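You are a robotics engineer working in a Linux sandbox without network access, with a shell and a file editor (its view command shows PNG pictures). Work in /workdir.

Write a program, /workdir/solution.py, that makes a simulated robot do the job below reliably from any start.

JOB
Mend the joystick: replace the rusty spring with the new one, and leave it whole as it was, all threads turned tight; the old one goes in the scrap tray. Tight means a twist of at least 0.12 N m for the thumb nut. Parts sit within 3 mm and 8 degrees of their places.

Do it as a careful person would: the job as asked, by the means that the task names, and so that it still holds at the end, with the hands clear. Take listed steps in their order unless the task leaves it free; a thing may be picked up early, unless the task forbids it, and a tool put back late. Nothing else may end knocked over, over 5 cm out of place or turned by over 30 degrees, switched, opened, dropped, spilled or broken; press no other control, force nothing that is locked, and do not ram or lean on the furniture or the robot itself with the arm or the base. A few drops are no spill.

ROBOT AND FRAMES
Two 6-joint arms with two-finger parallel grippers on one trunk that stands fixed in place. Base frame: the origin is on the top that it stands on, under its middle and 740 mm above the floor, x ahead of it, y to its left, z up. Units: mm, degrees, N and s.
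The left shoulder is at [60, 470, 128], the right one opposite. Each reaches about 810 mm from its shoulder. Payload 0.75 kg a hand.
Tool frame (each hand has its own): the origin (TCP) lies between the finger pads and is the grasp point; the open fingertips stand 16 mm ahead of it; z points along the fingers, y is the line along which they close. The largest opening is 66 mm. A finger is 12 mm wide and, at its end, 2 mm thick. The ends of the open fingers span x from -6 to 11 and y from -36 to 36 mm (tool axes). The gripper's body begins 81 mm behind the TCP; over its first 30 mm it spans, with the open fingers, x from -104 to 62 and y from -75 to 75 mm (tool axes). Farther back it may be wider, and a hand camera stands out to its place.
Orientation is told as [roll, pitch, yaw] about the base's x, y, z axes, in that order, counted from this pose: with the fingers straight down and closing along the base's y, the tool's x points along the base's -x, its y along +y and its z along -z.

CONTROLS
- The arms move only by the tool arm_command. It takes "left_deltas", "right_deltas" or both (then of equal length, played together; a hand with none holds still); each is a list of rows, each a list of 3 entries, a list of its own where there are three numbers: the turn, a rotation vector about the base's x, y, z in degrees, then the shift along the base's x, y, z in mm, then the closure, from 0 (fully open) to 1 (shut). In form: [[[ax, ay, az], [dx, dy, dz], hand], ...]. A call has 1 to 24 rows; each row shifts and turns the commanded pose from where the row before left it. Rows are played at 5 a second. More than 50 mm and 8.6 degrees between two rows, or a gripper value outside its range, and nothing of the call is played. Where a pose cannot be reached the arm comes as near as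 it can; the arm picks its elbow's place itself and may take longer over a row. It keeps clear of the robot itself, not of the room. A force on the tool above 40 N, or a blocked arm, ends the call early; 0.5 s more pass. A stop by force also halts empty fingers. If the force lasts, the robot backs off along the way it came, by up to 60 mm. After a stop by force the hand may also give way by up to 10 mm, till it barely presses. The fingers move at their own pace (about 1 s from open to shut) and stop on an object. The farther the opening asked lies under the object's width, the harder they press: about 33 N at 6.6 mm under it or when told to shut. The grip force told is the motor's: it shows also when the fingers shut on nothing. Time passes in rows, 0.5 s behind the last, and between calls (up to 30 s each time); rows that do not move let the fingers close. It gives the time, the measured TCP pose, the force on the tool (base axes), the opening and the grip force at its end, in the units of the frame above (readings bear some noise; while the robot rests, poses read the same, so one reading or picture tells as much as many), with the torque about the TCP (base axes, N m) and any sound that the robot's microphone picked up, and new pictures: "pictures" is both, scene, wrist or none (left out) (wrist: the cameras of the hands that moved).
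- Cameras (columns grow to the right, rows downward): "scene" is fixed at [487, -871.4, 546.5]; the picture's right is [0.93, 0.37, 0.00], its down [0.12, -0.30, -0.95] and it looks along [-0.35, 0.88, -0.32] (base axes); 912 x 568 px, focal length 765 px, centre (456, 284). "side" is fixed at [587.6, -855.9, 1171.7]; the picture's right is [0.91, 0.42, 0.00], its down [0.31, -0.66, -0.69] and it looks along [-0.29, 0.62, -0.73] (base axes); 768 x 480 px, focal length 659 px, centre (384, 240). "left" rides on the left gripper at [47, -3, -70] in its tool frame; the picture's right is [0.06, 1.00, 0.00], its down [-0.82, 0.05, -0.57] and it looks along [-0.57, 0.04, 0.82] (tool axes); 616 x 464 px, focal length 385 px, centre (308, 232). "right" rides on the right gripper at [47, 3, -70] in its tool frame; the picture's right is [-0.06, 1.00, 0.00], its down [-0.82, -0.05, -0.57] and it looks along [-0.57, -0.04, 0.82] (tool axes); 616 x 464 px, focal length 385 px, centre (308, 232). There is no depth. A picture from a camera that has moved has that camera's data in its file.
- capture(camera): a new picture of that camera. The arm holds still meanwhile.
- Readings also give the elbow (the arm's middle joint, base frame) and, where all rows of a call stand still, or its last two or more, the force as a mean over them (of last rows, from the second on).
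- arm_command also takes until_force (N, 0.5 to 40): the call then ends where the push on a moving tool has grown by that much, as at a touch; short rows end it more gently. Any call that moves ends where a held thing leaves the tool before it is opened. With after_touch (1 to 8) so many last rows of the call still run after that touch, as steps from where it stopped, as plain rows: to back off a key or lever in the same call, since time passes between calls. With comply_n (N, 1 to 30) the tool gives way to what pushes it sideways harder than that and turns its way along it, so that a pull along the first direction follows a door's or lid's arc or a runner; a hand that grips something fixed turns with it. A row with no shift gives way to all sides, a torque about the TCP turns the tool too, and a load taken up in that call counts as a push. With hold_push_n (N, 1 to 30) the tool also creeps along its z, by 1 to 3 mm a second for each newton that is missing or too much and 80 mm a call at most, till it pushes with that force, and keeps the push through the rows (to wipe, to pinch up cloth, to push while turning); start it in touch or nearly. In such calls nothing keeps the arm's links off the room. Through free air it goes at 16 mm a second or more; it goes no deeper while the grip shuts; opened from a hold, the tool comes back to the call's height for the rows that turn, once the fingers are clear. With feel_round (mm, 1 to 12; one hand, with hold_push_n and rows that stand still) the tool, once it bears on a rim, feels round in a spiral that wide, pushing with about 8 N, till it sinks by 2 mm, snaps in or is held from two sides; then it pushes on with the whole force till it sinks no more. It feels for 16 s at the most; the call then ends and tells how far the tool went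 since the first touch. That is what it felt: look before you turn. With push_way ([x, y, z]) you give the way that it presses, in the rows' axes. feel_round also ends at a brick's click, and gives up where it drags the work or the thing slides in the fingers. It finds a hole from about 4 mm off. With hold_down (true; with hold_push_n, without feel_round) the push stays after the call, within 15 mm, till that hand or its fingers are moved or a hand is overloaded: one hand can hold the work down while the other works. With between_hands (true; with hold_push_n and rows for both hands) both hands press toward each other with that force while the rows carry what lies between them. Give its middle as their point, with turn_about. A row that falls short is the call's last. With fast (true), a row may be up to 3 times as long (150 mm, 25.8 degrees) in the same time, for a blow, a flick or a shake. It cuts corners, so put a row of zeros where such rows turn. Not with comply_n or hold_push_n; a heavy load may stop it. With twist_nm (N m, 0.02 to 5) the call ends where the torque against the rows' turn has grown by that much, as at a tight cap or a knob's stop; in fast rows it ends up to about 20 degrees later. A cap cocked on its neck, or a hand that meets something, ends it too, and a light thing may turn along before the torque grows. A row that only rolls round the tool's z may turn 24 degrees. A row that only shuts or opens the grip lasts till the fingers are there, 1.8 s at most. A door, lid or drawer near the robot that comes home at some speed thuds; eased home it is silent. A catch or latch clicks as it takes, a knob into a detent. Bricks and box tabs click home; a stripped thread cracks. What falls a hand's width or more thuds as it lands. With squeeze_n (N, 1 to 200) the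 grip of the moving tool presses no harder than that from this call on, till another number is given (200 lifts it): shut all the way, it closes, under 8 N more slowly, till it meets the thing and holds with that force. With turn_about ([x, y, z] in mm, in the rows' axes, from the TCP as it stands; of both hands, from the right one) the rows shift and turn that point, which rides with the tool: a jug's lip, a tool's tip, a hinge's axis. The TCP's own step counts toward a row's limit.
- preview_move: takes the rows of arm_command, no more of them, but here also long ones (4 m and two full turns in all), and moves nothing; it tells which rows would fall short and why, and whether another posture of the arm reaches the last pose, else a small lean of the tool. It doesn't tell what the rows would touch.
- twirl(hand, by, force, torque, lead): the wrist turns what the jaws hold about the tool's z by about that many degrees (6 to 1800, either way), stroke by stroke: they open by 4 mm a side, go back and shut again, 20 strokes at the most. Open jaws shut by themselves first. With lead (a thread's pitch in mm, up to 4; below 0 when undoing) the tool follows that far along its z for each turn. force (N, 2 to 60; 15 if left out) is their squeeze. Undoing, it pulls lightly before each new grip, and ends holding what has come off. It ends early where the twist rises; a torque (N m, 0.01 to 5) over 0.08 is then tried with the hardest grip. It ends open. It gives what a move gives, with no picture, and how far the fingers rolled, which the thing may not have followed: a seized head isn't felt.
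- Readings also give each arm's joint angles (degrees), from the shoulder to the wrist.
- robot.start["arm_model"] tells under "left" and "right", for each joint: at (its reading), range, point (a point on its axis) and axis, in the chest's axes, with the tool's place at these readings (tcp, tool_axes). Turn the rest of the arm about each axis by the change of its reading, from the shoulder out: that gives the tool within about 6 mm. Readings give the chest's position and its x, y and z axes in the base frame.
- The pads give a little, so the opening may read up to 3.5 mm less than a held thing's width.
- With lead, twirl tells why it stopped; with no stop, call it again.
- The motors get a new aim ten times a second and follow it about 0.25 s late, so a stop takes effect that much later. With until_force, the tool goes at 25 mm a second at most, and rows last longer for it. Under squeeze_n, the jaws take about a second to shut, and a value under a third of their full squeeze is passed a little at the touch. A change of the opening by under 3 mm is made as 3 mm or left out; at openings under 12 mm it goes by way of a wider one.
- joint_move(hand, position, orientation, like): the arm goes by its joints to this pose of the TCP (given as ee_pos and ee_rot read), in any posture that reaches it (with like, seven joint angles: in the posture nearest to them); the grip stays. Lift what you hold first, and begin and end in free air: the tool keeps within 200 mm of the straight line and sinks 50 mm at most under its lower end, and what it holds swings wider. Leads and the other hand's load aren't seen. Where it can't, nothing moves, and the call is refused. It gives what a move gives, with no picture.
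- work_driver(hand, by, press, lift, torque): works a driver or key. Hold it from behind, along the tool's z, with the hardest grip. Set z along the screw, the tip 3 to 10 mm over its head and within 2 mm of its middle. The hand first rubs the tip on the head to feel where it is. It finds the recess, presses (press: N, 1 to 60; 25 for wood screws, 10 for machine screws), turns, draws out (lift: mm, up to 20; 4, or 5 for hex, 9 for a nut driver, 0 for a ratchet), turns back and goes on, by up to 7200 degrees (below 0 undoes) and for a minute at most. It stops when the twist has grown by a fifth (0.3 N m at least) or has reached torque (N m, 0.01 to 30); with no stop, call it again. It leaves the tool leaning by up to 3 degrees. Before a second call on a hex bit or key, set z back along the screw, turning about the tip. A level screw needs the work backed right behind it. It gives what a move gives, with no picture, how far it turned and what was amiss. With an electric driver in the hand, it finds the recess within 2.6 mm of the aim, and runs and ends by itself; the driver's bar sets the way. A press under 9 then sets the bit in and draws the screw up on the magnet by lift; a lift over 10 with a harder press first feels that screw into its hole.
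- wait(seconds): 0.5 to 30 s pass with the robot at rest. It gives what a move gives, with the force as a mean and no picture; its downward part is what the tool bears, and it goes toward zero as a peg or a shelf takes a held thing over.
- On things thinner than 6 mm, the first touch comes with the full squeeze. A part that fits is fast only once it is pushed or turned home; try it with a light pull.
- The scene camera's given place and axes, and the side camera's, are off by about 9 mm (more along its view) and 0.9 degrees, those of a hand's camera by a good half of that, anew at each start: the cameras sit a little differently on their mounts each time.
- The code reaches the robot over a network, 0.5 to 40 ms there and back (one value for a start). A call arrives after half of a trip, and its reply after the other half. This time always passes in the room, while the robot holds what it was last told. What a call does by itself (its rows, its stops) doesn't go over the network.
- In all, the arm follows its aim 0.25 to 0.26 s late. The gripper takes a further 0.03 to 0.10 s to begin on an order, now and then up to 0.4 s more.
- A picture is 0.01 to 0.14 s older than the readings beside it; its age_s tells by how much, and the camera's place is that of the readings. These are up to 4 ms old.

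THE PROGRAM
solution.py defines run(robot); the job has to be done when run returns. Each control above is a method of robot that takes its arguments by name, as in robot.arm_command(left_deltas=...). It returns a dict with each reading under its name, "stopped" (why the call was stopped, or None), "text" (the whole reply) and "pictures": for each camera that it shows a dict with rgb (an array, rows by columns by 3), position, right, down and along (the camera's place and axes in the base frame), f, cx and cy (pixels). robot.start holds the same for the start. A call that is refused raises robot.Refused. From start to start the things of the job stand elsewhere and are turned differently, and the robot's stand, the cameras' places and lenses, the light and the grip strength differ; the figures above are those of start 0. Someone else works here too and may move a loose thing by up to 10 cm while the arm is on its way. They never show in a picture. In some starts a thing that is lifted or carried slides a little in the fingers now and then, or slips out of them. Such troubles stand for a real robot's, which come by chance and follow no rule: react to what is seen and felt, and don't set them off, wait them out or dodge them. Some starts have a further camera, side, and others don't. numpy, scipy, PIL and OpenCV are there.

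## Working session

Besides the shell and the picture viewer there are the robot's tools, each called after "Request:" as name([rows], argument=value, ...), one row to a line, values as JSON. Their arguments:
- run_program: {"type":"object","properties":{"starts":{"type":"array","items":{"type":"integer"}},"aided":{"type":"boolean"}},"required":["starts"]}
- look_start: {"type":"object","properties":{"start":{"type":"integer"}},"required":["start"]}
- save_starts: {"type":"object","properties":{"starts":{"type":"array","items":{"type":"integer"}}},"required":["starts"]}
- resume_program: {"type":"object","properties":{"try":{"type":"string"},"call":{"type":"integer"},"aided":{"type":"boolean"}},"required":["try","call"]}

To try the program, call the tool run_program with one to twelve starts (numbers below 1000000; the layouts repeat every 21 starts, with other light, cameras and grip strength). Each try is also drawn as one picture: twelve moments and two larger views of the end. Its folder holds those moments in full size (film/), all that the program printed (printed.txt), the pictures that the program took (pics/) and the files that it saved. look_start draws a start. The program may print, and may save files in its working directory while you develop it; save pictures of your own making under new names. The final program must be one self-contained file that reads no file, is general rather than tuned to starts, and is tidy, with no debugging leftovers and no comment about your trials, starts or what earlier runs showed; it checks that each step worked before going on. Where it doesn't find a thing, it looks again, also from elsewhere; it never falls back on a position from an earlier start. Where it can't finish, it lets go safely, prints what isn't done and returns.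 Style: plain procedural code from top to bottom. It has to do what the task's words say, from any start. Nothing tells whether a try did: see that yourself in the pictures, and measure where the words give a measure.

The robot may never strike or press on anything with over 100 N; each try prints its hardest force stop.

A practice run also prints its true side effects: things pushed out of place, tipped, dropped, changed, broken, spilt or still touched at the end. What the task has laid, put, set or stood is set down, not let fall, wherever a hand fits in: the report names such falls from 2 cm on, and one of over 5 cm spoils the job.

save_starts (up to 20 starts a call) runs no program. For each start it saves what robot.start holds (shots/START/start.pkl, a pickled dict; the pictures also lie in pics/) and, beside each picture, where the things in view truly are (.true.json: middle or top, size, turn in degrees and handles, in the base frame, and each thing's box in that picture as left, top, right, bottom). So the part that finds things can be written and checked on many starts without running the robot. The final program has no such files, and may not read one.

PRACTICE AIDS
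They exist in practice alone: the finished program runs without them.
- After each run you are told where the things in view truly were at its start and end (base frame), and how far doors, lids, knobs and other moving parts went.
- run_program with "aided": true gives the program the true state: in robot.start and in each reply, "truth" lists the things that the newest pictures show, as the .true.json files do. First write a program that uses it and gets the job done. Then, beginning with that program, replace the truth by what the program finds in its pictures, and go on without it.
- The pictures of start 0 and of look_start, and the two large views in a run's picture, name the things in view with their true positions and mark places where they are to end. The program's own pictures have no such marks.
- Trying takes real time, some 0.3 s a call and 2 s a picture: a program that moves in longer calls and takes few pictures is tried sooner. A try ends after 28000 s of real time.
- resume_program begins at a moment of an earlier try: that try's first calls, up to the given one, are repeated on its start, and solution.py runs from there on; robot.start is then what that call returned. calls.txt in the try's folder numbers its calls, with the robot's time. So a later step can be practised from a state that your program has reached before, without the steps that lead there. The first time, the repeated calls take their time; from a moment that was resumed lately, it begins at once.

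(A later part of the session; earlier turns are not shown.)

View /workdir/tmp/m.png

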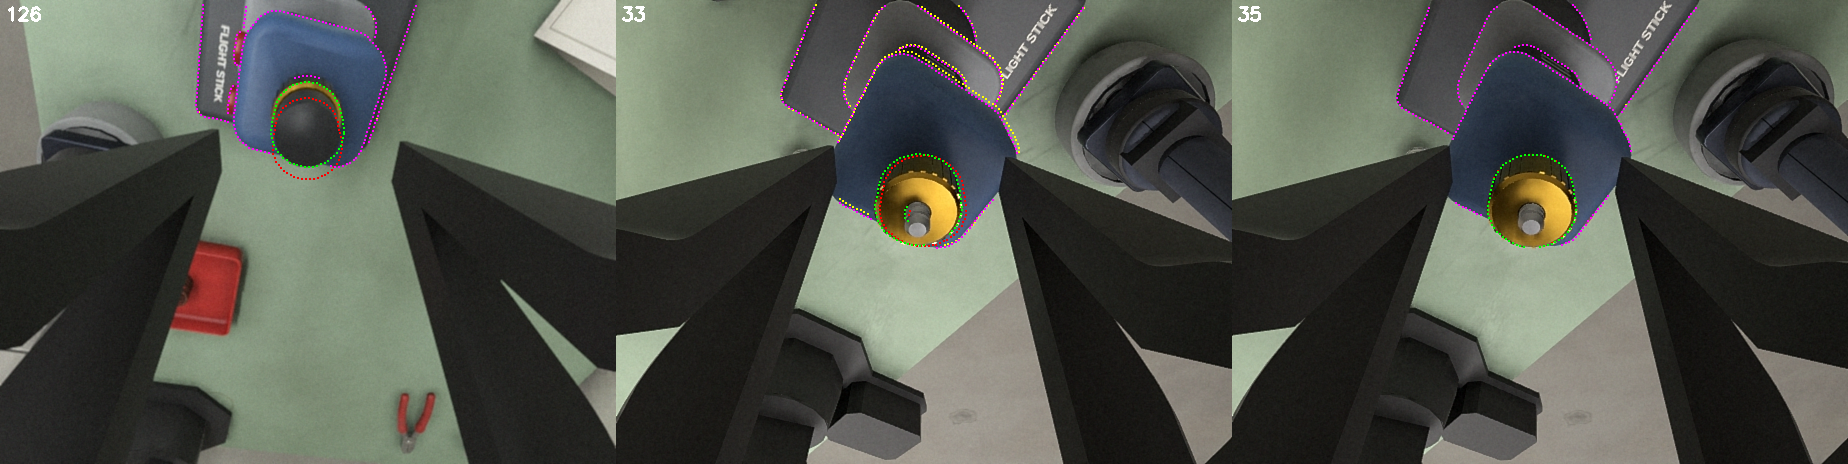

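```bash
cd /workdir && wc -l core.py plan.py see.py task.py dbg.py body.py solution.py && cat mk.sh && cat core.py
```

```text
   506 core.py
   265 plan.py
   173 see.py
   577 task.py
    43 dbg.py
    27 body.py
  1591 solution.py
  3182 total
cat core.py plan.py see.py task.py dbg.py body.py > solution.py
import re
from types import SimpleNamespace

import cv2
import numpy as np
from scipy.ndimage import distance_transform_edt
from scipy.optimize import least_squares
from scipy.sparse.csgraph import dijkstra
from scipy.spatial.transform import Rotation

inv = np.linalg.inv
UP = np.array([0.0, 0.0, 1.0])
TOOL_DOWN = np.diag([-1.0, 1.0, -1.0])
JOINTS = [0, 1, 3, 4, 5, 6]
DEAD_BAND = np.array([0.25, 0.35, 0.42, 0.12, 0.15, 0.3])


class Trouble(Exception):
    """The job cannot go on."""


class Slipped(Exception):
    """The held part has left the fingers."""


# ---------------------------------------------------------------- geometry

def rot(vector):
    return Rotation.from_rotvec(vector, degrees=True).as_matrix()


def rotvec(matrix):
    return Rotation.from_matrix(matrix).as_rotvec(degrees=True)


def frame(place=(0, 0, 0), axes=np.eye(3)):
    pose = np.zeros(np.broadcast_shapes(np.shape(place)[:-1], np.shape(axes)[:-2]) + (4, 4))
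    pose[..., :3, :3], pose[..., :3, 3], pose[..., 3, 3] = axes, place, 1
    return pose


def upright(place, yaw=0.0):
    return frame(place, rot([0, 0, yaw]))


def carry(pose, points):
    return np.asarray(points) @ pose[:3, :3].T + pose[:3, 3]


def gap(a, b):
    turn = a[..., :3, :3] @ np.swapaxes(b[..., :3, :3], -1, -2)
    return np.concatenate([a[..., :3, 3] - b[..., :3, 3], rotvec(turn)], -1)


def nudged(pose, step):
    return frame(pose[:3, 3] + step[:3], rot(step[3:]) @ pose[:3, :3])


def raised(pose, height):
    return frame(height * UP) @ pose


def wrap(angle):
    return (angle + 180) % 360 - 180


def bearing_of(pose):
    return np.degrees(np.arctan2(-pose[0, 1], pose[1, 1]))


def attitude(bearing, lean=0.0):
    """Tool axes of a hand that leans back toward bearing by lean, its camera on the upper side."""
    return rot([0, 0, bearing]) @ rot([0, lean, 0]) @ TOOL_DOWN


# ---------------------------------------------------------------- shapes

def slab(a, b, corner, z0, z1, top=0.0, bottom=0.0, at=(0, 0)):
    arc = np.linspace(0, np.pi / 2, 7)
    levels = [(z1 - top * (1 - np.sin(u)), top * (1 - np.cos(u))) for u in arc[::2]]
    levels += [(z0 + bottom * (1 - np.sin(u)), bottom * (1 - np.cos(u))) for u in arc[::2]]
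    points = []
    for z, inset in levels:
        r = max(corner - inset, 0)
        for k, (sx, sy) in enumerate([(1, 1), (-1, 1), (-1, -1), (1, -1)]):
            points.append(np.c_[at[0] + sx * (a / 2 - inset - r) + r * np.cos(arc + k * np.pi / 2),
                                at[1] + sy * (b / 2 - inset - r) + r * np.sin(arc + k * np.pi / 2),
                                np.full(len(arc), z)])
    return np.vstack(points)


def lathe(profile, at=(0, 0)):
    t = np.linspace(0, 2 * np.pi, 48, endpoint=False)
    return np.vstack([np.c_[at[0] + r * np.cos(t), at[1] + r * np.sin(t), np.full(len(t), z)] for r, z in profile])


def fingers(width):
    tip = [(x, y, 17.0) for x in (-2.6, 7.4) for y in (0, 1.6)]
    root = [(x, y, -34.0) for x in (-19.4, 18.5) for y in (4.3, 22.4)]
    one = np.array(tip + root) + [0, width / 2, 0]
    return [one * [1, -1, 1], one]


def head_button(x):
    points = lathe([(5.4, -24), (5.4, -26.2), (4.6, -27)])
    return points[:, [0, 2, 1]] + [x, 0, 18]


BASE = [slab(170, 150, 8.7, 0, 36, 8.3, 9), lathe([(36, 36), (33.2, 41), (26, 45.5), (16, 49), (8, 50)]),
        lathe([(11, 44)], (60, 45))] + [slab(15.2, 11.2, 1, 39.3, 39.3, at=(x, -56.4)) for x in (-16, -38, -60)]
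SHOULDER, THREAD_START, STUD = 214.5, 227.0, 247.0
LEAN = 44.0


def part(seat, body, marks, lean=0.0, pad=(2, 0, 0), height=0.0, keyed=False):
    """seat: its underside's height on the stick; pad: the tool point that grips its axis at that height."""
    hull = np.vstack(body)
    return SimpleNamespace(seat=seat, body=body, shape=body + marks, hull=np.vstack([hull, hull * [1, 1, 0]]), lean=lean,
                           pad=np.array(pad, float), height=height, keyed=keyed, width=np.ptp(hull[:, 0]),
                           radius=np.hypot(*hull[:, :2].T).max(), top=hull[:, 2].max())


SPRING = part(50, [lathe([(15, 1.5), (15, 28.5), (14.5, 29.6), (13.5, 30)])], [lathe([(12.2, 28.5)])], LEAN, (2, 0, 12), 18)
PARTS = {
    'old spring': SPRING,
    'new spring': SPRING,
    'cup': part(80, [lathe([(19, 0), (19, 9.5), (12, 16)])], [lathe([(12, 16)]), lathe([(6.8, 16)])], LEAN, (-3.7, 0, 16), 2),
    'collar': part(96, [lathe([(13.1, 16)])], [lathe([(6.8, 16)])], LEAN, (-3.7, 0, 16), 2.5),
    'rest': part(112, [slab(56, 68, 14, 0, 16, 2, 2)], [slab(9.8, 9.8, 0, 16, 16)], LEAN, (-3.7, 0, 16), 2, True),
    'grip': part(128, [slab(32, 40, 11, 0, 60, 2, 2)], [slab(9.8, 9.8, 0, 60, 60)], height=53, keyed=True),
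    'head': part(188, [head_button(9), head_button(-9), slab(44, 48, 10, 0, 32, 5, 4.3)], [slab(9.8, 9.8, 0, 32, 32)],
                 height=27, keyed=True),
    'nut': part(221, [lathe([(10.4, 5), (10.4, 14.3), (9.3, 16)])], [lathe([(3.25, 16)])], pad=(0, 0, 0), height=19.5),
    'cap': part(238, [lathe([(9, 0), (9, 13), (7.7, 15), (6.4, 16)])], [], height=19),
    'tray': part(0, [slab(130, 110, 12, 22, 25)], [], keyed=True),
    'joystick': part(0, BASE, [], keyed=True),
}
ORDER = ['cup', 'collar', 'rest', 'grip', 'head', 'nut', 'cap']


def stick_shape(stacked):
    """The joystick with these parts on it, each with its underside at the given height."""
    shape = BASE + [cloud + height * UP for name, height in stacked.items() for cloud in PARTS[name].body]
    top = shape[-1][:, 2].max() if stacked else 50
    if top < SHOULDER:
        shape.append(slab(8.9, 8.9, 0.5, top, SHOULDER))
    if top < STUD:
        shape.append(lathe([(3, max(top, SHOULDER)), (3, STUD - 0.7), (2.3, STUD)]))
    return shape


# ---------------------------------------------------------------- outlines in pictures

def lens(picture):
    return np.array([picture['f'], picture['cx'] - 0.5, picture['cy'] - 0.5])


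def camera_pose(picture):
    u, _, v = np.linalg.svd(np.c_[picture['right'], picture['down'], picture['along']])
    return frame(picture['position'], u @ v)


def project(k, points):
    return points[..., :2] / points[..., 2:] * k[0] + k[1:]


def contrast(rgb):
    image = np.sqrt(cv2.GaussianBlur(rgb.astype(np.float32), (0, 0), 0.7) + 8) * 16
    grey = image.mean(2, keepdims=True)
    return grey + 2 * (image - grey)


def outline(k, cloud, step):
    cloud = cloud[cloud[:, 2] > 8]
    if len(cloud) < 4:
        return None
    flat = project(k, cloud)
    hull = cv2.convexHull(flat.astype(np.float32), returnPoints=False)[:, 0]
    hull = np.r_[hull, hull[0]]
    side = np.diff(flat[hull], axis=0)
    length = np.hypot(*side.T) + 1e-9
    run = np.r_[0, np.cumsum(length)]
    at = np.arange(step / 2, run[-1], step)
    i = np.searchsorted(run, at) - 1
    part = ((at - run[i]) / length[i])[:, None]
    pixels = flat[hull[i]] + part * side[i]
    nearness = (1 - part) / cloud[hull[i], 2:] + part / cloud[hull[i + 1], 2:]
    points = np.c_[(pixels - k[1:]) / k[0], np.ones(len(at))] / nearness
    return points, pixels, np.c_[side[i, 1], -side[i, 0]] / length[i, None], flat[hull]


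def paint(mask, polygon, margin):
    polygon = np.clip(polygon, -8000, 8000).round().astype(np.int32)
    cv2.fillConvexPoly(mask, polygon, 1)
    if margin:
        cv2.polylines(mask, [polygon], True, 1, 2 * margin)


def shade(view, clouds, margin=4, mask=None):
    mask = np.zeros(view.image.shape[:2], np.uint8) if mask is None else mask.copy()
    for cloud in clouds:
        shape = outline(view.k, cloud, 1e6)
        if shape:
            paint(mask, shape[3], margin)
    return mask


def contours(view, clouds, hidden, step=4):
    hidden = hidden.copy()
    rows, columns = hidden.shape
    found = [(np.zeros((0, 3)), np.zeros((0, 2)), np.zeros((0, 2)), np.zeros(0, int))]
    for index in reversed(range(len(clouds))):
        shape = outline(view.k, clouds[index], step)
        if shape is None:
            continue
        points, pixels, normals, polygon = shape
        seen = (pixels > 4).all(1) & (pixels < [columns - 5, rows - 5]).all(1)
        at = pixels[seen].round().astype(int)
        seen[seen] = hidden[at[:, 1], at[:, 0]] == 0
        found.append((points[seen], pixels[seen], normals[seen], np.full(seen.sum(), index)))
        paint(hidden, polygon, 3)
    return [np.concatenate(x) for x in zip(*found)]


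def sample(image, pixels):
    pixels = pixels.astype(np.float32)
    return cv2.remap(image, pixels[..., 0], pixels[..., 1], cv2.INTER_LINEAR, borderMode=cv2.BORDER_REPLICATE)


def edges(image, pixels, normals, reach):
    t = np.arange(-reach - 1, reach + 1.01, 0.5)
    along = np.c_[-normals[:, 1], normals[:, 0]]
    line = pixels[:, None] + t[None, :, None] * normals[:, None]
    profile = sum(sample(image, line + s * along[:, None]) for s in (-1.5, 0, 1.5)) / 3
    slope, t = np.linalg.norm(profile[:, 4:] - profile[:, :-4], axis=2) / 2, t[2:-2]
    peak = np.zeros_like(slope)
    middle = slope[:, 1:-1]
    peak[:, 1:-1] = middle * (middle >= slope[:, 2:]) * (middle > slope[:, :-2])
    j = np.clip((np.sqrt(peak) * np.exp(-0.5 * (t / reach) ** 2)).argmax(1), 1, len(t) - 2)
    i = np.arange(len(j))
    a, b, c = slope[i, j - 1], slope[i, j], slope[i, j + 1]
    return t[j] + 0.25 * np.clip((a - c) / np.minimum(a - 2 * b + c, -1e-6), -1, 1), peak[i, j]


def edge_maps(view, hidden):
    """Edge strength for each of eight directions, blank where the picture is hidden."""
    gx, gy = (cv2.Sobel(view.image, cv2.CV_32F, *order) / 8 for order in ((1, 0), (0, 1)))
    maps = []
    for angle in np.arange(8) * np.pi / 8:
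        c, n = float(np.cos(angle)), float(np.sin(angle))
        edge = np.linalg.norm(gx * c + gy * n, axis=2) - 0.5 * np.linalg.norm(gy * c - gx * n, axis=2)
        edge = cv2.dilate(np.where(hidden, 0, np.clip(edge, 0, 8)).astype(np.float32), np.ones((5, 5)))
        maps.append(cv2.GaussianBlur(edge, (0, 0), 2))
    return maps


def slide_onto(view, maps, shape, pose, reach, keep=None):
    """Shift shape in its own level, by up to reach pixels, to where its outline meets the most edges."""
    points, pixels, normals, _ = contours(view, [carry(pose, c) for c in shape], np.zeros(maps[0].shape, np.uint8))
    if keep:
        points, pixels, normals = (x[keep(carry(inv(pose), points))] for x in (points, pixels, normals))
    if len(points) < 8:
        return pose
    size = 2 * reach + 1
    votes = np.zeros((size, size), np.float32)
    maps = [np.pad(m, reach) for m in maps]
    sectors = np.round(np.arctan2(normals[:, 1], normals[:, 0]) / np.pi * 8).astype(int) % 8
    for (x, y), sector in zip(pixels.round().astype(int), sectors):
        votes += maps[sector][y:y + size, x:x + size]
    down, right = np.array(np.unravel_index(votes.argmax(), votes.shape)) - reach
    middle, level = np.median(points, 0), pose[:3, 2]
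    ray = middle + np.array([right, down, 0]) * middle[2] / view.k[0]
    return frame(ray * (middle @ level) / (ray @ level) - middle) @ pose


def track(view, shape, pose, hidden, spread, reaches, prior, keep=None):
    """Fit the outline of shape, posed in the camera's frame, to the picture's edges.

    spread: how far (mm, degrees, along and about the shape's own axes) it may lie from prior.
    """
    stiffness = np.diag(1 / np.asarray(spread, float) ** 2)
    for reach in reaches:
        points, pixels, normals, _ = contours(view, [carry(pose, c) for c in shape], hidden)
        own = carry(inv(pose), points)
        if keep:
            points, pixels, normals, own = (x[keep(own)] for x in (points, pixels, normals, own))
        if len(points) < 8:
            return pose, 0.0
        offset, strength = edges(view.image, pixels, normals, reach)
        pull = np.c_[normals, -(normals * points[:, :2]).sum(1) / points[:, 2]] * view.k[0] / points[:, 2:]
        pull = pull @ pose[:3, :3]
        slope = np.c_[pull, np.radians(np.cross(own, pull))]
        astray = gap(inv(prior) @ pose, np.eye(4))
        step = np.zeros(6)
        for _ in range(5):
            miss = offset - slope @ step
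            weight = np.clip(strength / 8, 0, 1) ** 2 / (1 + (4 * miss / reach) ** 2) ** 2
            knowledge = slope.T @ (slope * weight[:, None]) * 2 / reach + stiffness
            step = np.linalg.solve(knowledge, slope.T @ (weight * offset) * 2 / reach - stiffness @ astray)
        pose = pose @ frame(step[:3], rot(step[3:]))
    return pose, np.sum((abs(miss) < 1) & (strength > 3)) / max(len(miss), 30)


# ---------------------------------------------------------------- the arms

def chain(model, angles):
    """The tool's poses at these joint angles."""
    pose = frame(128 * UP)
    for j, angle in zip(JOINTS, np.moveaxis(angles, -1, 0)):
        axis, point = np.array(model['axis'][j]), np.array(model['point'][j])
        turn = rot(np.multiply.outer(angle - model['at'][j], axis / np.linalg.norm(axis)))
        pose = pose @ frame(point - turn @ point, turn)
    u, _, v = np.linalg.svd(np.array(model['tool_axes']).T)
    return pose @ frame(model['tcp'], u @ v)


def posture(model, poses):
    """Joint angles for tool poses in closed form, with the elbow's and the wrist's places."""
    shoulder, elbow, wrist = (np.array(model['point'][j]) + 128 * UP for j in (1, 3, 5))
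    upper, fore = np.linalg.norm(elbow - shoulder), np.linalg.norm(wrist - elbow)
    ahead = np.cross(model['axis'][1], UP)
    rise = [np.arctan2(v[2], v @ ahead) for v in (elbow - shoulder, wrist - elbow)]
    wrist = poses[..., :3, 3] - poses[..., :3, 2] * np.linalg.norm(wrist - 128 * UP - model['tcp'])
    x, y, z = np.moveaxis(wrist - shoulder, -1, 0)
    span, heading = np.sqrt(x * x + y * y + z * z), np.arctan2(y, x)
    corner = lambda a, b: np.arccos(np.clip((a * a + span * span - b * b) / (2 * a * span), -1, 1))
    first, second = np.arcsin(z / span) + corner(upper, fore), np.arcsin(z / span) - corner(fore, upper)
    toward = lambda slope: np.stack([np.cos(heading) * np.cos(slope), np.sin(heading) * np.cos(slope), np.sin(slope)], -1)
    along, under = toward(second), toward(second - np.pi / 2)
    tool = [poses[..., :3, i] for i in range(3)]
    dot = lambda a, b: (a * b).sum(-1)
    angles = np.degrees(np.stack([
        heading, rise[0] - first, first - second - rise[0] + rise[1],
        np.arctan2(dot(tool[2], np.cross(along, under)), dot(tool[2], under)),
        np.arccos(np.clip(dot(tool[2], along), -1, 1)),
        np.arctan2(dot(along, tool[1]), -dot(along, tool[0]))], -1))
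    angles[..., 1:3] += [model['at'][1], model['at'][3]]
    angles[..., [0, 3, 5]] *= np.sign(model['axis'][0][2])
    return angles, shoulder + upper * toward(first), wrist


def solve(model, poses):
    angles = posture(model, poses)[0]
    return angles + wrap(angles - posture(model, chain(model, angles))[0])


def note(arm, reply):
    arm.reply = reply
    arm.angles = np.array(reply[arm.hand + '_joint angles'])[JOINTS]
    turn = Rotation.from_euler('xyz', reply[arm.hand + '_ee_rot'], degrees=True).as_matrix()
    arm.read = frame(reply[arm.hand + '_ee_pos'], turn @ TOOL_DOWN)
    arm.width = reply[arm.hand + '_gripper_width']
    arm.force = np.array(reply[arm.hand + '_ft_force'])
    arm.pose = true_pose(arm, arm.angles, arm.read)
    LOG(arm, reply)
    return reply


def true_pose(arm, angles, read):
    return arm.mount @ chain(arm.model, angles + arm.offsets) @ inv(chain(arm.model, angles)) @ read


def readings_at(arm, poses):
    return solve(arm.model, inv(arm.mount) @ poses) - arm.offsets


def make_arm(robot, hand):
    arm = SimpleNamespace(robot=robot, hand=hand, model=robot.start['arm_model'][hand], offsets=np.zeros(6),
                          mount=np.eye(4), slack=np.zeros(6), closure=0.0, sightings=[], load=None, held=None, away=False)
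    note(arm, robot.start)
    arm.aim = frame(arm.read[:3, 3] + 5 * UP, TOOL_DOWN)
    arm.shoulder = np.array(arm.model['point'][1])
    arm.camera = arm.told_camera = inv(arm.read) @ camera_pose(robot.start['pictures'][hand])
    return arm


def as_rows(arm, steps):
    return {arm.hand + '_deltas': [[list(map(float, s[3:])), list(map(float, s[:3])), float(arm.closure)] for s in steps]}


def command(arm, steps, **options):
    """Play shift-and-turn steps and keep track of the commanded pose, which no reading tells."""
    for first in range(0, len(steps), 24):
        batch = steps[first:first + 24]
        lead = gap(arm.aim, arm.read)
        stopped = note(arm, arm.robot.arm_command(**as_rows(arm, batch), **options))['stopped']
        row = re.search(r'row (\d+)', stopped or '')
        for step in batch[:int(row.group(1))] if row else batch:
            arm.aim = nudged(arm.aim, step)
        if stopped and 'measured' in stopped:
            arm.aim = arm.read.copy()
        elif 'out of reach' in arm.reply['text']:
            arm.aim = nudged(arm.read, lead)
        elif stopped and row:
            step = batch[min(int(row.group(1)), len(batch)) - 1]
            arm.aim = nudged(arm.aim, -step * (gap(arm.aim, arm.read) @ step) / (step @ step + 1e-9))
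        if arm.load and arm.width < PARTS[arm.load].width - 8:
            raise Slipped
        if stopped:
            break
    return arm.reply


def line(start, end, pace=25.0):
    way = gap(end, start)
    count = int(np.ceil(max(np.linalg.norm(way[:3]) / pace, np.linalg.norm(way[3:]) / 7, 1)))
    share = np.arange(1, count + 1)[:, None] / count
    return frame(start[:3, 3] + share * way[:3], rot(share * way[3:]) @ start[:3, :3])


def sweep(model, start, end):
    """Poses on the way that turns all joints evenly."""
    poses = chain(model, np.linspace(*solve(model, np.array([start, end])), 150))
    steps = gap(poses[1:], poses[:-1])
    rows = np.cumsum(np.maximum(np.linalg.norm(steps[:, :3], axis=1) / 28, np.linalg.norm(steps[:, 3:], axis=1) / 5.5))
    return poses[1:][np.searchsorted(rows, np.linspace(0, rows[-1], int(rows[-1]) + 2)[1:] - 1e-9).clip(0, 148)]


def follow(arm, path, rest=0, **options):
    """Take the true tool pose along a path, with the joints' friction fed forward."""
    bias = inv(chain(arm.model, arm.angles)) @ arm.read
    lead = lambda: wrap(solve(arm.model, arm.aim @ inv(bias)) - arm.angles)
    first = last = arm.angles
    sag, slack, aims = lead() - arm.slack, arm.slack, [arm.aim]
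    for angles in readings_at(arm, path @ inv(bias)):
        turning = np.clip((angles - last) / 0.08, -1, 1)
        slack, last = slack + abs(turning) * (np.sign(turning) * DEAD_BAND - slack), angles
        aims.append(chain(arm.model, angles + sag + slack) @ bias)
    command(arm, list(gap(np.array(aims[1:]), np.array(aims[:-1]))) + [np.zeros(6)] * rest, **options)
    bias = inv(chain(arm.model, arm.angles)) @ arm.read
    left = np.clip(lead() - sag, -DEAD_BAND, DEAD_BAND)
    arm.slack = left + 0.5 * (slack - left) * (abs(arm.angles - first) > 0.3)
    return gap(path[-1], arm.pose)


def in_reach(arm, path):
    """Whether the robot would take the hand along the path without meeting itself or a joint's limit."""
    path = path[np.linspace(0, len(path) - 1, min(len(path), 24)).round().astype(int)]
    aims = chain(arm.model, readings_at(arm, path))
    steps = gap(aims, np.concatenate([[arm.aim], aims[:-1]]))
    text = arm.robot.preview_move(**as_rows(arm, steps))['text']
    if 'every row is in reach' not in text: SAY(arm, 'preview', text[:300])
    return 'every row is in reach' in text


def move(arm, target, pace=25.0, rest=0, **options):
    return follow(arm, line(arm.pose, target, pace), rest, **options)


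def roll(arm, degrees, rise=0.0, pace=23.0, **options):
    """Turn the wrist alone, anticlockwise as seen from behind the hand."""
    count = int(abs(degrees) / pace) + 1
    back = -arm.aim[:3, 2]
    return command(arm, [np.r_[back * rise, back * degrees] / count] * count, **options)


def retreat(arm, aim):
    """Go back to an earlier commanded pose, which takes off a push that has built up since."""
    path = np.concatenate([[arm.aim], line(arm.aim, aim, 5)])
    command(arm, list(gap(path[1:], path[:-1])))


def settle(arm, target, within=1.2, tries=4, pace=25.0):
    for _ in range(tries):
        miss = move(arm, target, pace, rest=1)
        if np.linalg.norm(miss[:3] * [1, 1, 0.7]) < within and np.linalg.norm(miss[3:]) < within:
            break
    return miss


def jaws(arm, opening, **options):
    arm.closure = float(np.clip(1 - opening / 66, 0, 1))
    command(arm, [np.zeros(6)] * 2, **options)
    return arm.width


def look(arm):
    picture = arm.robot.capture(camera=arm.hand)['pictures'][arm.hand]
    view = SimpleNamespace(arm=arm, rgb=picture['rgb'], image=contrast(picture['rgb']), k=lens(picture),
                           angles=arm.angles, read=arm.read, width=arm.width, load=arm.load, held=arm.held)
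    PIC(arm, view)
    return view


def eye(view):
    return true_pose(view.arm, view.angles, view.read) @ view.arm.camera


def finger_shade(view):
    clouds = [np.vstack([f, f[4:] * [1.2, 1, 1] + [0, 0, -12]]) for f in fingers(view.width)]
    return shade(view, [carry(inv(view.arm.camera), c) for c in clouds], 6)


def hand_shade(view):
    load = [carry(inv(view.arm.camera) @ view.held, PARTS[view.load].hull)] if view.load else []
    return shade(view, load, 5, finger_shade(view))


def find_camera(view):
    """Measure the camera's place on the hand from the fingers in its picture."""
    arm, nothing = view.arm, np.zeros(view.image.shape[:2], np.uint8)
    told, shape = inv(arm.told_camera), fingers(view.width)
    near_tip = lambda own: own[:, 2] > -20
    guess = slide_onto(view, edge_maps(view, nothing), shape, told, 60, near_tip)
    tool, quality = track(view, shape, guess, nothing, [8, 8, 8, 0.1, 0.1, 0.2], (24, 20, 14, 10, 7, 5, 3, 2, 2), told, near_tip)
    return quality, inv(tool)
```

```bash
cd /workdir && cat plan.py
```

```text
# ---------------------------------------------------------------- room to move

LOW, HIGH = np.array([-172, -102, 25, -170, 10, -174]), np.array([172, 69, 151, 170, 126, 174])
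CELL = 6.0
GRID = np.stack(np.meshgrid(np.arange(-210, 600, CELL), np.arange(-630, 630, CELL), np.arange(3, 282, CELL), indexing='ij'), -1)
HAND = np.array([(-3, y, -93, 26) for y in (-55, -18, 18, 55)] +
                [(50, 0, -84, 14), (-95, 0, -120, 32), (-55, 0, -128, 24), (-10, 0, -125, 30), (0, 0, -162, 32)], float)
FINGER = np.array([(2, 2, 12, 6), (1, 4, 0, 9), (0, 8, -18, 15), (0, 14, -42, 22), (0, 14, -66, 22)], float)
ABOVE_STUD = STUD + 28


def block(place, radius, top, half=(0, 0), bottom=-50.0):
    """An upright box with rounded corners; with no half sizes, a cylinder."""
    return SimpleNamespace(pose=place if np.ndim(place) == 2 else frame([*place, 0]), radius=radius, half=half,
                           bottom=bottom, top=top)


def robot_blocks(job, margin=0):
    shapes = [((0, 0), 50, 60, (0, 0)), ((-3, 0), 40, 100, (0, 0))]
    for arm in job.arms:
        x, y, _ = arm.shoulder
        shapes += [((x, y), 108, 15, (0, 0)), ((x, y), 75, 85, (0, 0)), ((x, y), 55, 165, (0, 0)), ((x - 130, y), 10, 55, (65, 45))]
    post = [block((24 - 0.32 * z, 0), 28, z + 30, bottom=z - 30) for z in range(130, 560, 60)]
    return post + [block(place, radius + margin, top + margin, half) for place, radius, top, half in shapes]


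def block_around(pose, name):
    hull = PARTS[name].hull
    half = abs(hull[:, :2]).max(0)
    radius = 8.0 if PARTS[name].keyed else half[0]
    return block(pose, radius, pose[2, 3] + PARTS[name].top, half - radius)


def thing_blocks(job, skip=()):
    blocks = []
    for name, pose in job.places.items():
        if name == 'joystick':
            blocks += [block(pose, 8, 39, (77, 67)), block(pose, 30, 48)]
            if 'stick' not in skip:
                blocks.append(block(pose, 8, STUD))
                blocks += [block_around(raised(pose, height), n) for n, height in job.stacked.items()]
        elif name == 'tray':
            blocks += [block(pose @ frame([63 * s, 0, 0]), 2, 25, (0, 53)) for s in (-1, 1)]
            blocks += [block(pose @ frame([0, 53 * s, 0]), 2, 25, (63, 0)) for s in (-1, 1)]
        elif name not in skip:
            blocks.append(block_around(pose, name))
    return blocks


def beside(thing, points):
    own = abs((points[..., :2] - thing.pose[:2, 3]) @ thing.pose[:2, :2]) - thing.half
    return np.hypot(*np.moveaxis(np.maximum(own, 0), -1, 0)) - thing.radius


def distance(job, points, skip=()):
    """How far points lie from the mapped clutter, the robot's fixed parts and the known things."""
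    index = np.clip(np.round((points - GRID[0, 0, 0]) / CELL).astype(int), 0, np.array(GRID.shape[:3]) - 1)
    z = points[..., 2]
    best = np.hypot(job.clutter[tuple(np.moveaxis(index, -1, 0))], np.maximum(z - GRID[0, 0, -1, 2], 0))
    for thing in robot_blocks(job, 8) + thing_blocks(job, skip):
        above = np.maximum(np.maximum(z - thing.top, thing.bottom - z), 0)
        best = np.minimum(best, np.hypot(np.maximum(beside(thing, points), 0), above))
    return best


def hand_balls(width):
    return np.vstack([HAND] + [(FINGER + [0, width / 2, 0, 0]) * [1, side, 1, 1] for side in (-1, 1)])


def loaded_balls(arm):
    if not arm.load:
        return hand_balls(arm.width)
    hull = PARTS[arm.load].hull
    points = np.vstack([hull[::len(hull) // 40], [[0, 0, 0], PARTS[arm.load].top * UP]])
    return np.vstack([hand_balls(arm.width), np.c_[carry(arm.held, points), np.ones(len(points))]])


def room(job, arm, poses, balls, skip=()):
    """For each tool pose, the millimetres that the arm has to spare; joint limits count in too."""
    angles, elbow, wrist = posture(arm.model, inv(arm.mount) @ poses)
    angles = angles - arm.offsets
    spare = 20 * np.minimum(angles - LOW, HIGH - angles).min(-1)
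    points = np.einsum('...ij,kj->...ki', poses[..., :3, :3], balls[:, :3]) + poses[..., None, :3, 3]
    forearm = wrist[..., None, :] + (elbow - wrist)[..., None, :] * np.linspace(0, 0.8, 6)[:, None]
    free = np.minimum(distance(job, points, skip), points[..., 2] + 40)
    return np.min([spare, (free - balls[:, 3]).min(-1), distance(job, forearm).min(-1) - 34], 0)


def exits(spare, pose):
    """Roomy poses straight above pose that can be reached from it; if there are none, pose itself."""
    least = min(spare(pose) - 2, 8)
    tops = [raised(pose, h) for h in (0, 15, 35, 70, 120, 180, 240, 300) if h == 0 or pose[2, 3] + h < 420]
    return [top for top in tops if spare(top) > 12 and spare(line(pose, top, 12)).min() > least] or [pose]


def crossing(arm, spare, a, b):
    path = sweep(arm.model, a, b)
    away = np.linalg.norm(path[:, None, :3, 3] - [a[:3, 3], b[:3, 3]], axis=2)
    needed = np.minimum((spare(np.array([a, b])) + 0.1 * away).min(1) - 3, 22)
    return path if (spare(path) > needed).all() else None


def route(job, arm, start, end, balls):
    """A clear way from start to end: straight up, across by the joints, with detours if need be, and straight down."""
    spare = lambda poses: room(job, arm, poses, balls)
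    ups, downs = exits(spare, start), exits(spare, end)
    strays = np.random.default_rng(0).normal(size=(100, 3, 6)) * np.linspace(0.2, 1.3, 100)[:, None, None] * [20, 25, 25, 30, 30, 20]
    vias = np.linspace(*solve(arm.model, np.array([ups[-1], downs[-1]])), 3) + strays
    vias = chain(arm.model, np.clip(vias.reshape(-1, 6), LOW + 3, HIGH - 3))
    stops = np.array([start, end, *ups, *downs, *vias[(spare(vias) > 30) & (vias[:, 2, 3] > 150) & (vias[:, 2, 2] < -0.3)][:40]])
    angles = solve(arm.model, stops) * [1, 1, 1, 0.5, 0.5, 0.3]
    cost = np.linalg.norm(angles[:, None] - angles, axis=2) + 40
    cost[:2], cost[:, :2] = np.inf, np.inf
    cost[0, 2:2 + len(ups)] = [1 + 0.2 * (up - start)[2, 3] for up in ups]
    cost[2 + len(ups):2 + len(ups) + len(downs), 1] = [1 + 0.2 * (down - end)[2, 3] for down in downs]
    legs = {}
    while len(legs) < 250:
        before, way = dijkstra(cost, indices=0, return_predecessors=True)[1], [1]
        while way[0] > 0:
            way.insert(0, before[way[0]])
        if way[0] < 0:
            break
        pairs = list(zip(way[1:-2], way[2:-1]))
        for a, b in pairs:
            if (a, b) not in legs:
                legs[a, b] = crossing(arm, spare, stops[a], stops[b])
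            if legs[a, b] is None:
                cost[a, b] = np.inf
                break
        else:
            return np.concatenate([line(start, stops[way[1]]), *(legs[pair] for pair in pairs), line(stops[way[-2]], end)])
    return None


def off_shoulder(arm, place, turn):
    """The bearing from place to the arm's shoulder, turned by so much toward the robot's front."""
    x, y = arm.shoulder[:2] - place[:2]
    return np.degrees(np.arctan2(y, x)) - turn * np.sign(arm.shoulder[1])


def overlook(arm, x, y, turn=50, lean=35):
    """A high pose over the arm's own half of the table; at a lean of 35 degrees the camera looks straight down."""
    place = np.array([x, y * np.sign(arm.shoulder[1]), 370.0])
    return frame(place, attitude(off_shoulder(arm, place, turn), lean))


def go_home(job, arm):
    if arm.away and not any(travel(job, arm, overlook(arm, x, 420)) for x in (300, 260, 340)):
        raise Trouble('the %s arm has no clear way back' % arm.hand)
    arm.away = False


def travel(job, arm, target, drop=0):
    """Go to target by a clear way, if there is one and the hand can come down from there by drop."""
    balls = loaded_balls(arm)
    path = route(job, arm, arm.pose, target, balls) if room(job, arm, target, balls) > 0 else None
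    if path is None:
        SAY(arm, 'no route to', target[:3, 3], round(bearing_of(target)), 'room', room(job, arm, np.array([arm.pose, target]), balls))
        return False
    for other in job.arms:
        if other is not arm:
            go_home(job, other)
    if not in_reach(arm, np.concatenate([path, line(target, raised(target, -drop), 40)])):
        return False
    arm.away = True
    for piece in np.array_split(path, len(path) // 12 + 1):
        miss = follow(arm, piece)
        if np.linalg.norm(miss[:3]) > 25 or np.linalg.norm(miss[3:]) > 10:
            raise Trouble('the %s arm was held up on its way' % arm.hand)
    move(arm, target, rest=2)
    return True


def come_over(job, arm, place, holds, height):
    """Go to that height over the first of the holds on place that has a clear way; that hold, or None."""
    return next((hold for hold in holds[:12] if travel(job, arm, raised(place @ hold, height), height)), None)


def grasp(name, bearing, lean=None):
    """The tool's pose in the part's frame."""
    part = PARTS[name]
    if lean in (None, part.lean):
        return frame(part.height * UP - attitude(bearing, part.lean) @ part.pad, attitude(bearing, part.lean))
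    return frame(max(part.height, 8) * UP - attitude(bearing, lean) @ [2, 0, 12], attitude(bearing, lean))


def grasps(name, lean=None):
    return [grasp(name, bearing, lean) for bearing in ((90, 270) if PARTS[name].keyed else range(0, 360, 10))]


def opening(name):
    return min(PARTS[name].width + 22, 66)


def ease(arm, poses):
    """A mild liking for postures near the middle of the joints' ranges."""
    angles = posture(arm.model, poses)[0] - arm.offsets
    cramped = np.maximum(8 - np.minimum(angles - LOW, HIGH - angles), 0).sum(-1)
    stretched = np.maximum(abs(angles[..., 2] - 107) - 35, 0)
    return -2 * cramped - 0.3 * stretched - abs(angles - [0, 0, 95, 0, 75, 0]) @ [0, 0, 0.03, 0.03, 0.02, 0.008]


def ranked(job, arm, name, place, holds, rise, skip, cost=0, least=2):
    """The holds on a part at place that can be come down to from rise above, the roomiest first."""
    tools = place @ np.array(holds)
    columns = np.stack([raised(tools, h) for h in np.linspace(0, rise, 5)], 1)
    spare = room(job, arm, columns, hand_balls(opening(name)), skip).min(-1)
    return [holds[i] for i in np.argsort(cost - np.minimum(spare, 28) - ease(arm, tools)) if spare[i] > least]


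def nearest_first(job, name):
    return sorted(job.arms, key=lambda arm: np.linalg.norm(arm.shoulder - job.places[name][:3, 3]))


def seat_of(job, name):
    """Where a part is on the stick, or else where it belongs."""
    return raised(job.places['joystick'], job.stacked.get(name, PARTS[name].seat))


def stick_grasps(job, arm, name, holds=None):
    seat = seat_of(job, name)
    return ranked(job, arm, name, seat, holds or grasps(name), ABOVE_STUD - seat[2, 3], ['stick'])


def table_grasps(job, arm, name, holds=None, least=2):
    return ranked(job, arm, name, job.places[name], grasps(name) if holds is None else holds, 60, [name], 0, least)


def parking_spots(job, arm, name, hold, keep_clear=()):
    """Poses on the table for a part held by hold, the roomiest and nearest first."""
    part, places = PARTS[name], GRID[::3, ::3, 0].reshape(-1, 3) * [1, 1, 0]
    far = np.linalg.norm(places - job.places['joystick'][:3, 3], axis=1)
    spare = distance(job, places + 3 * UP) - part.radius
    spare = np.minimum(spare, beside(block_around(job.places['tray'], 'tray'), places) - part.radius)
    for x, y, z, r in keep_clear:
        sideways = np.maximum(np.hypot(places[:, 0] - x, places[:, 1] - y) - part.radius, 0)
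        spare = np.minimum(spare, np.hypot(sideways, max(z - part.top, 0)) - r)
    good = (spare > 16) & (far < 360)
    if not good.any():
        return []
    yaws = np.arange(0, 360, 20)
    poses = frame(places[good, None], rot(yaws[:, None] * UP)).reshape(-1, 4, 4)
    spare = np.minimum(np.repeat(spare[good], len(yaws)), room(job, arm, poses @ hold, hand_balls(opening(name))))
    merit = np.minimum(spare, 30) + ease(arm, poses @ hold) - 0.015 * np.repeat(far[good], len(yaws))
    return [poses[i] for i in np.argsort(-merit)[:60] if spare[i] > 8]


def claim(name, place, hold):
    """Balls that cover a part and the hand that takes it."""
    balls = hand_balls(opening(name))
    return list(np.c_[carry(place @ hold, balls[:, :3]), balls[:, 3]]) + [np.r_[place[:3, 3], PARTS[name].radius]]


def plan_parking(job, arm, name, hold):
    """Spots for a part that leave room for the grasps still to come."""
    keep_clear = []
    if 'new spring' in job.places:
        holds = next(filter(None, (table_grasps(job, other, 'new spring') for other in nearest_first(job, 'new spring'))), [])
        keep_clear += claim('new spring', job.places['new spring'], holds[0]) if holds else []
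    for later in list(job.stacked)[1:4] if 'old spring' in job.stacked else []:
        spots = parking_spots(job, arm, later, grasp(later, 90), keep_clear)
        keep_clear += claim(later, spots[0], grasp(later, 90)) if spots else []
    return parking_spots(job, arm, name, hold, keep_clear) or parking_spots(job, arm, name, hold)
```

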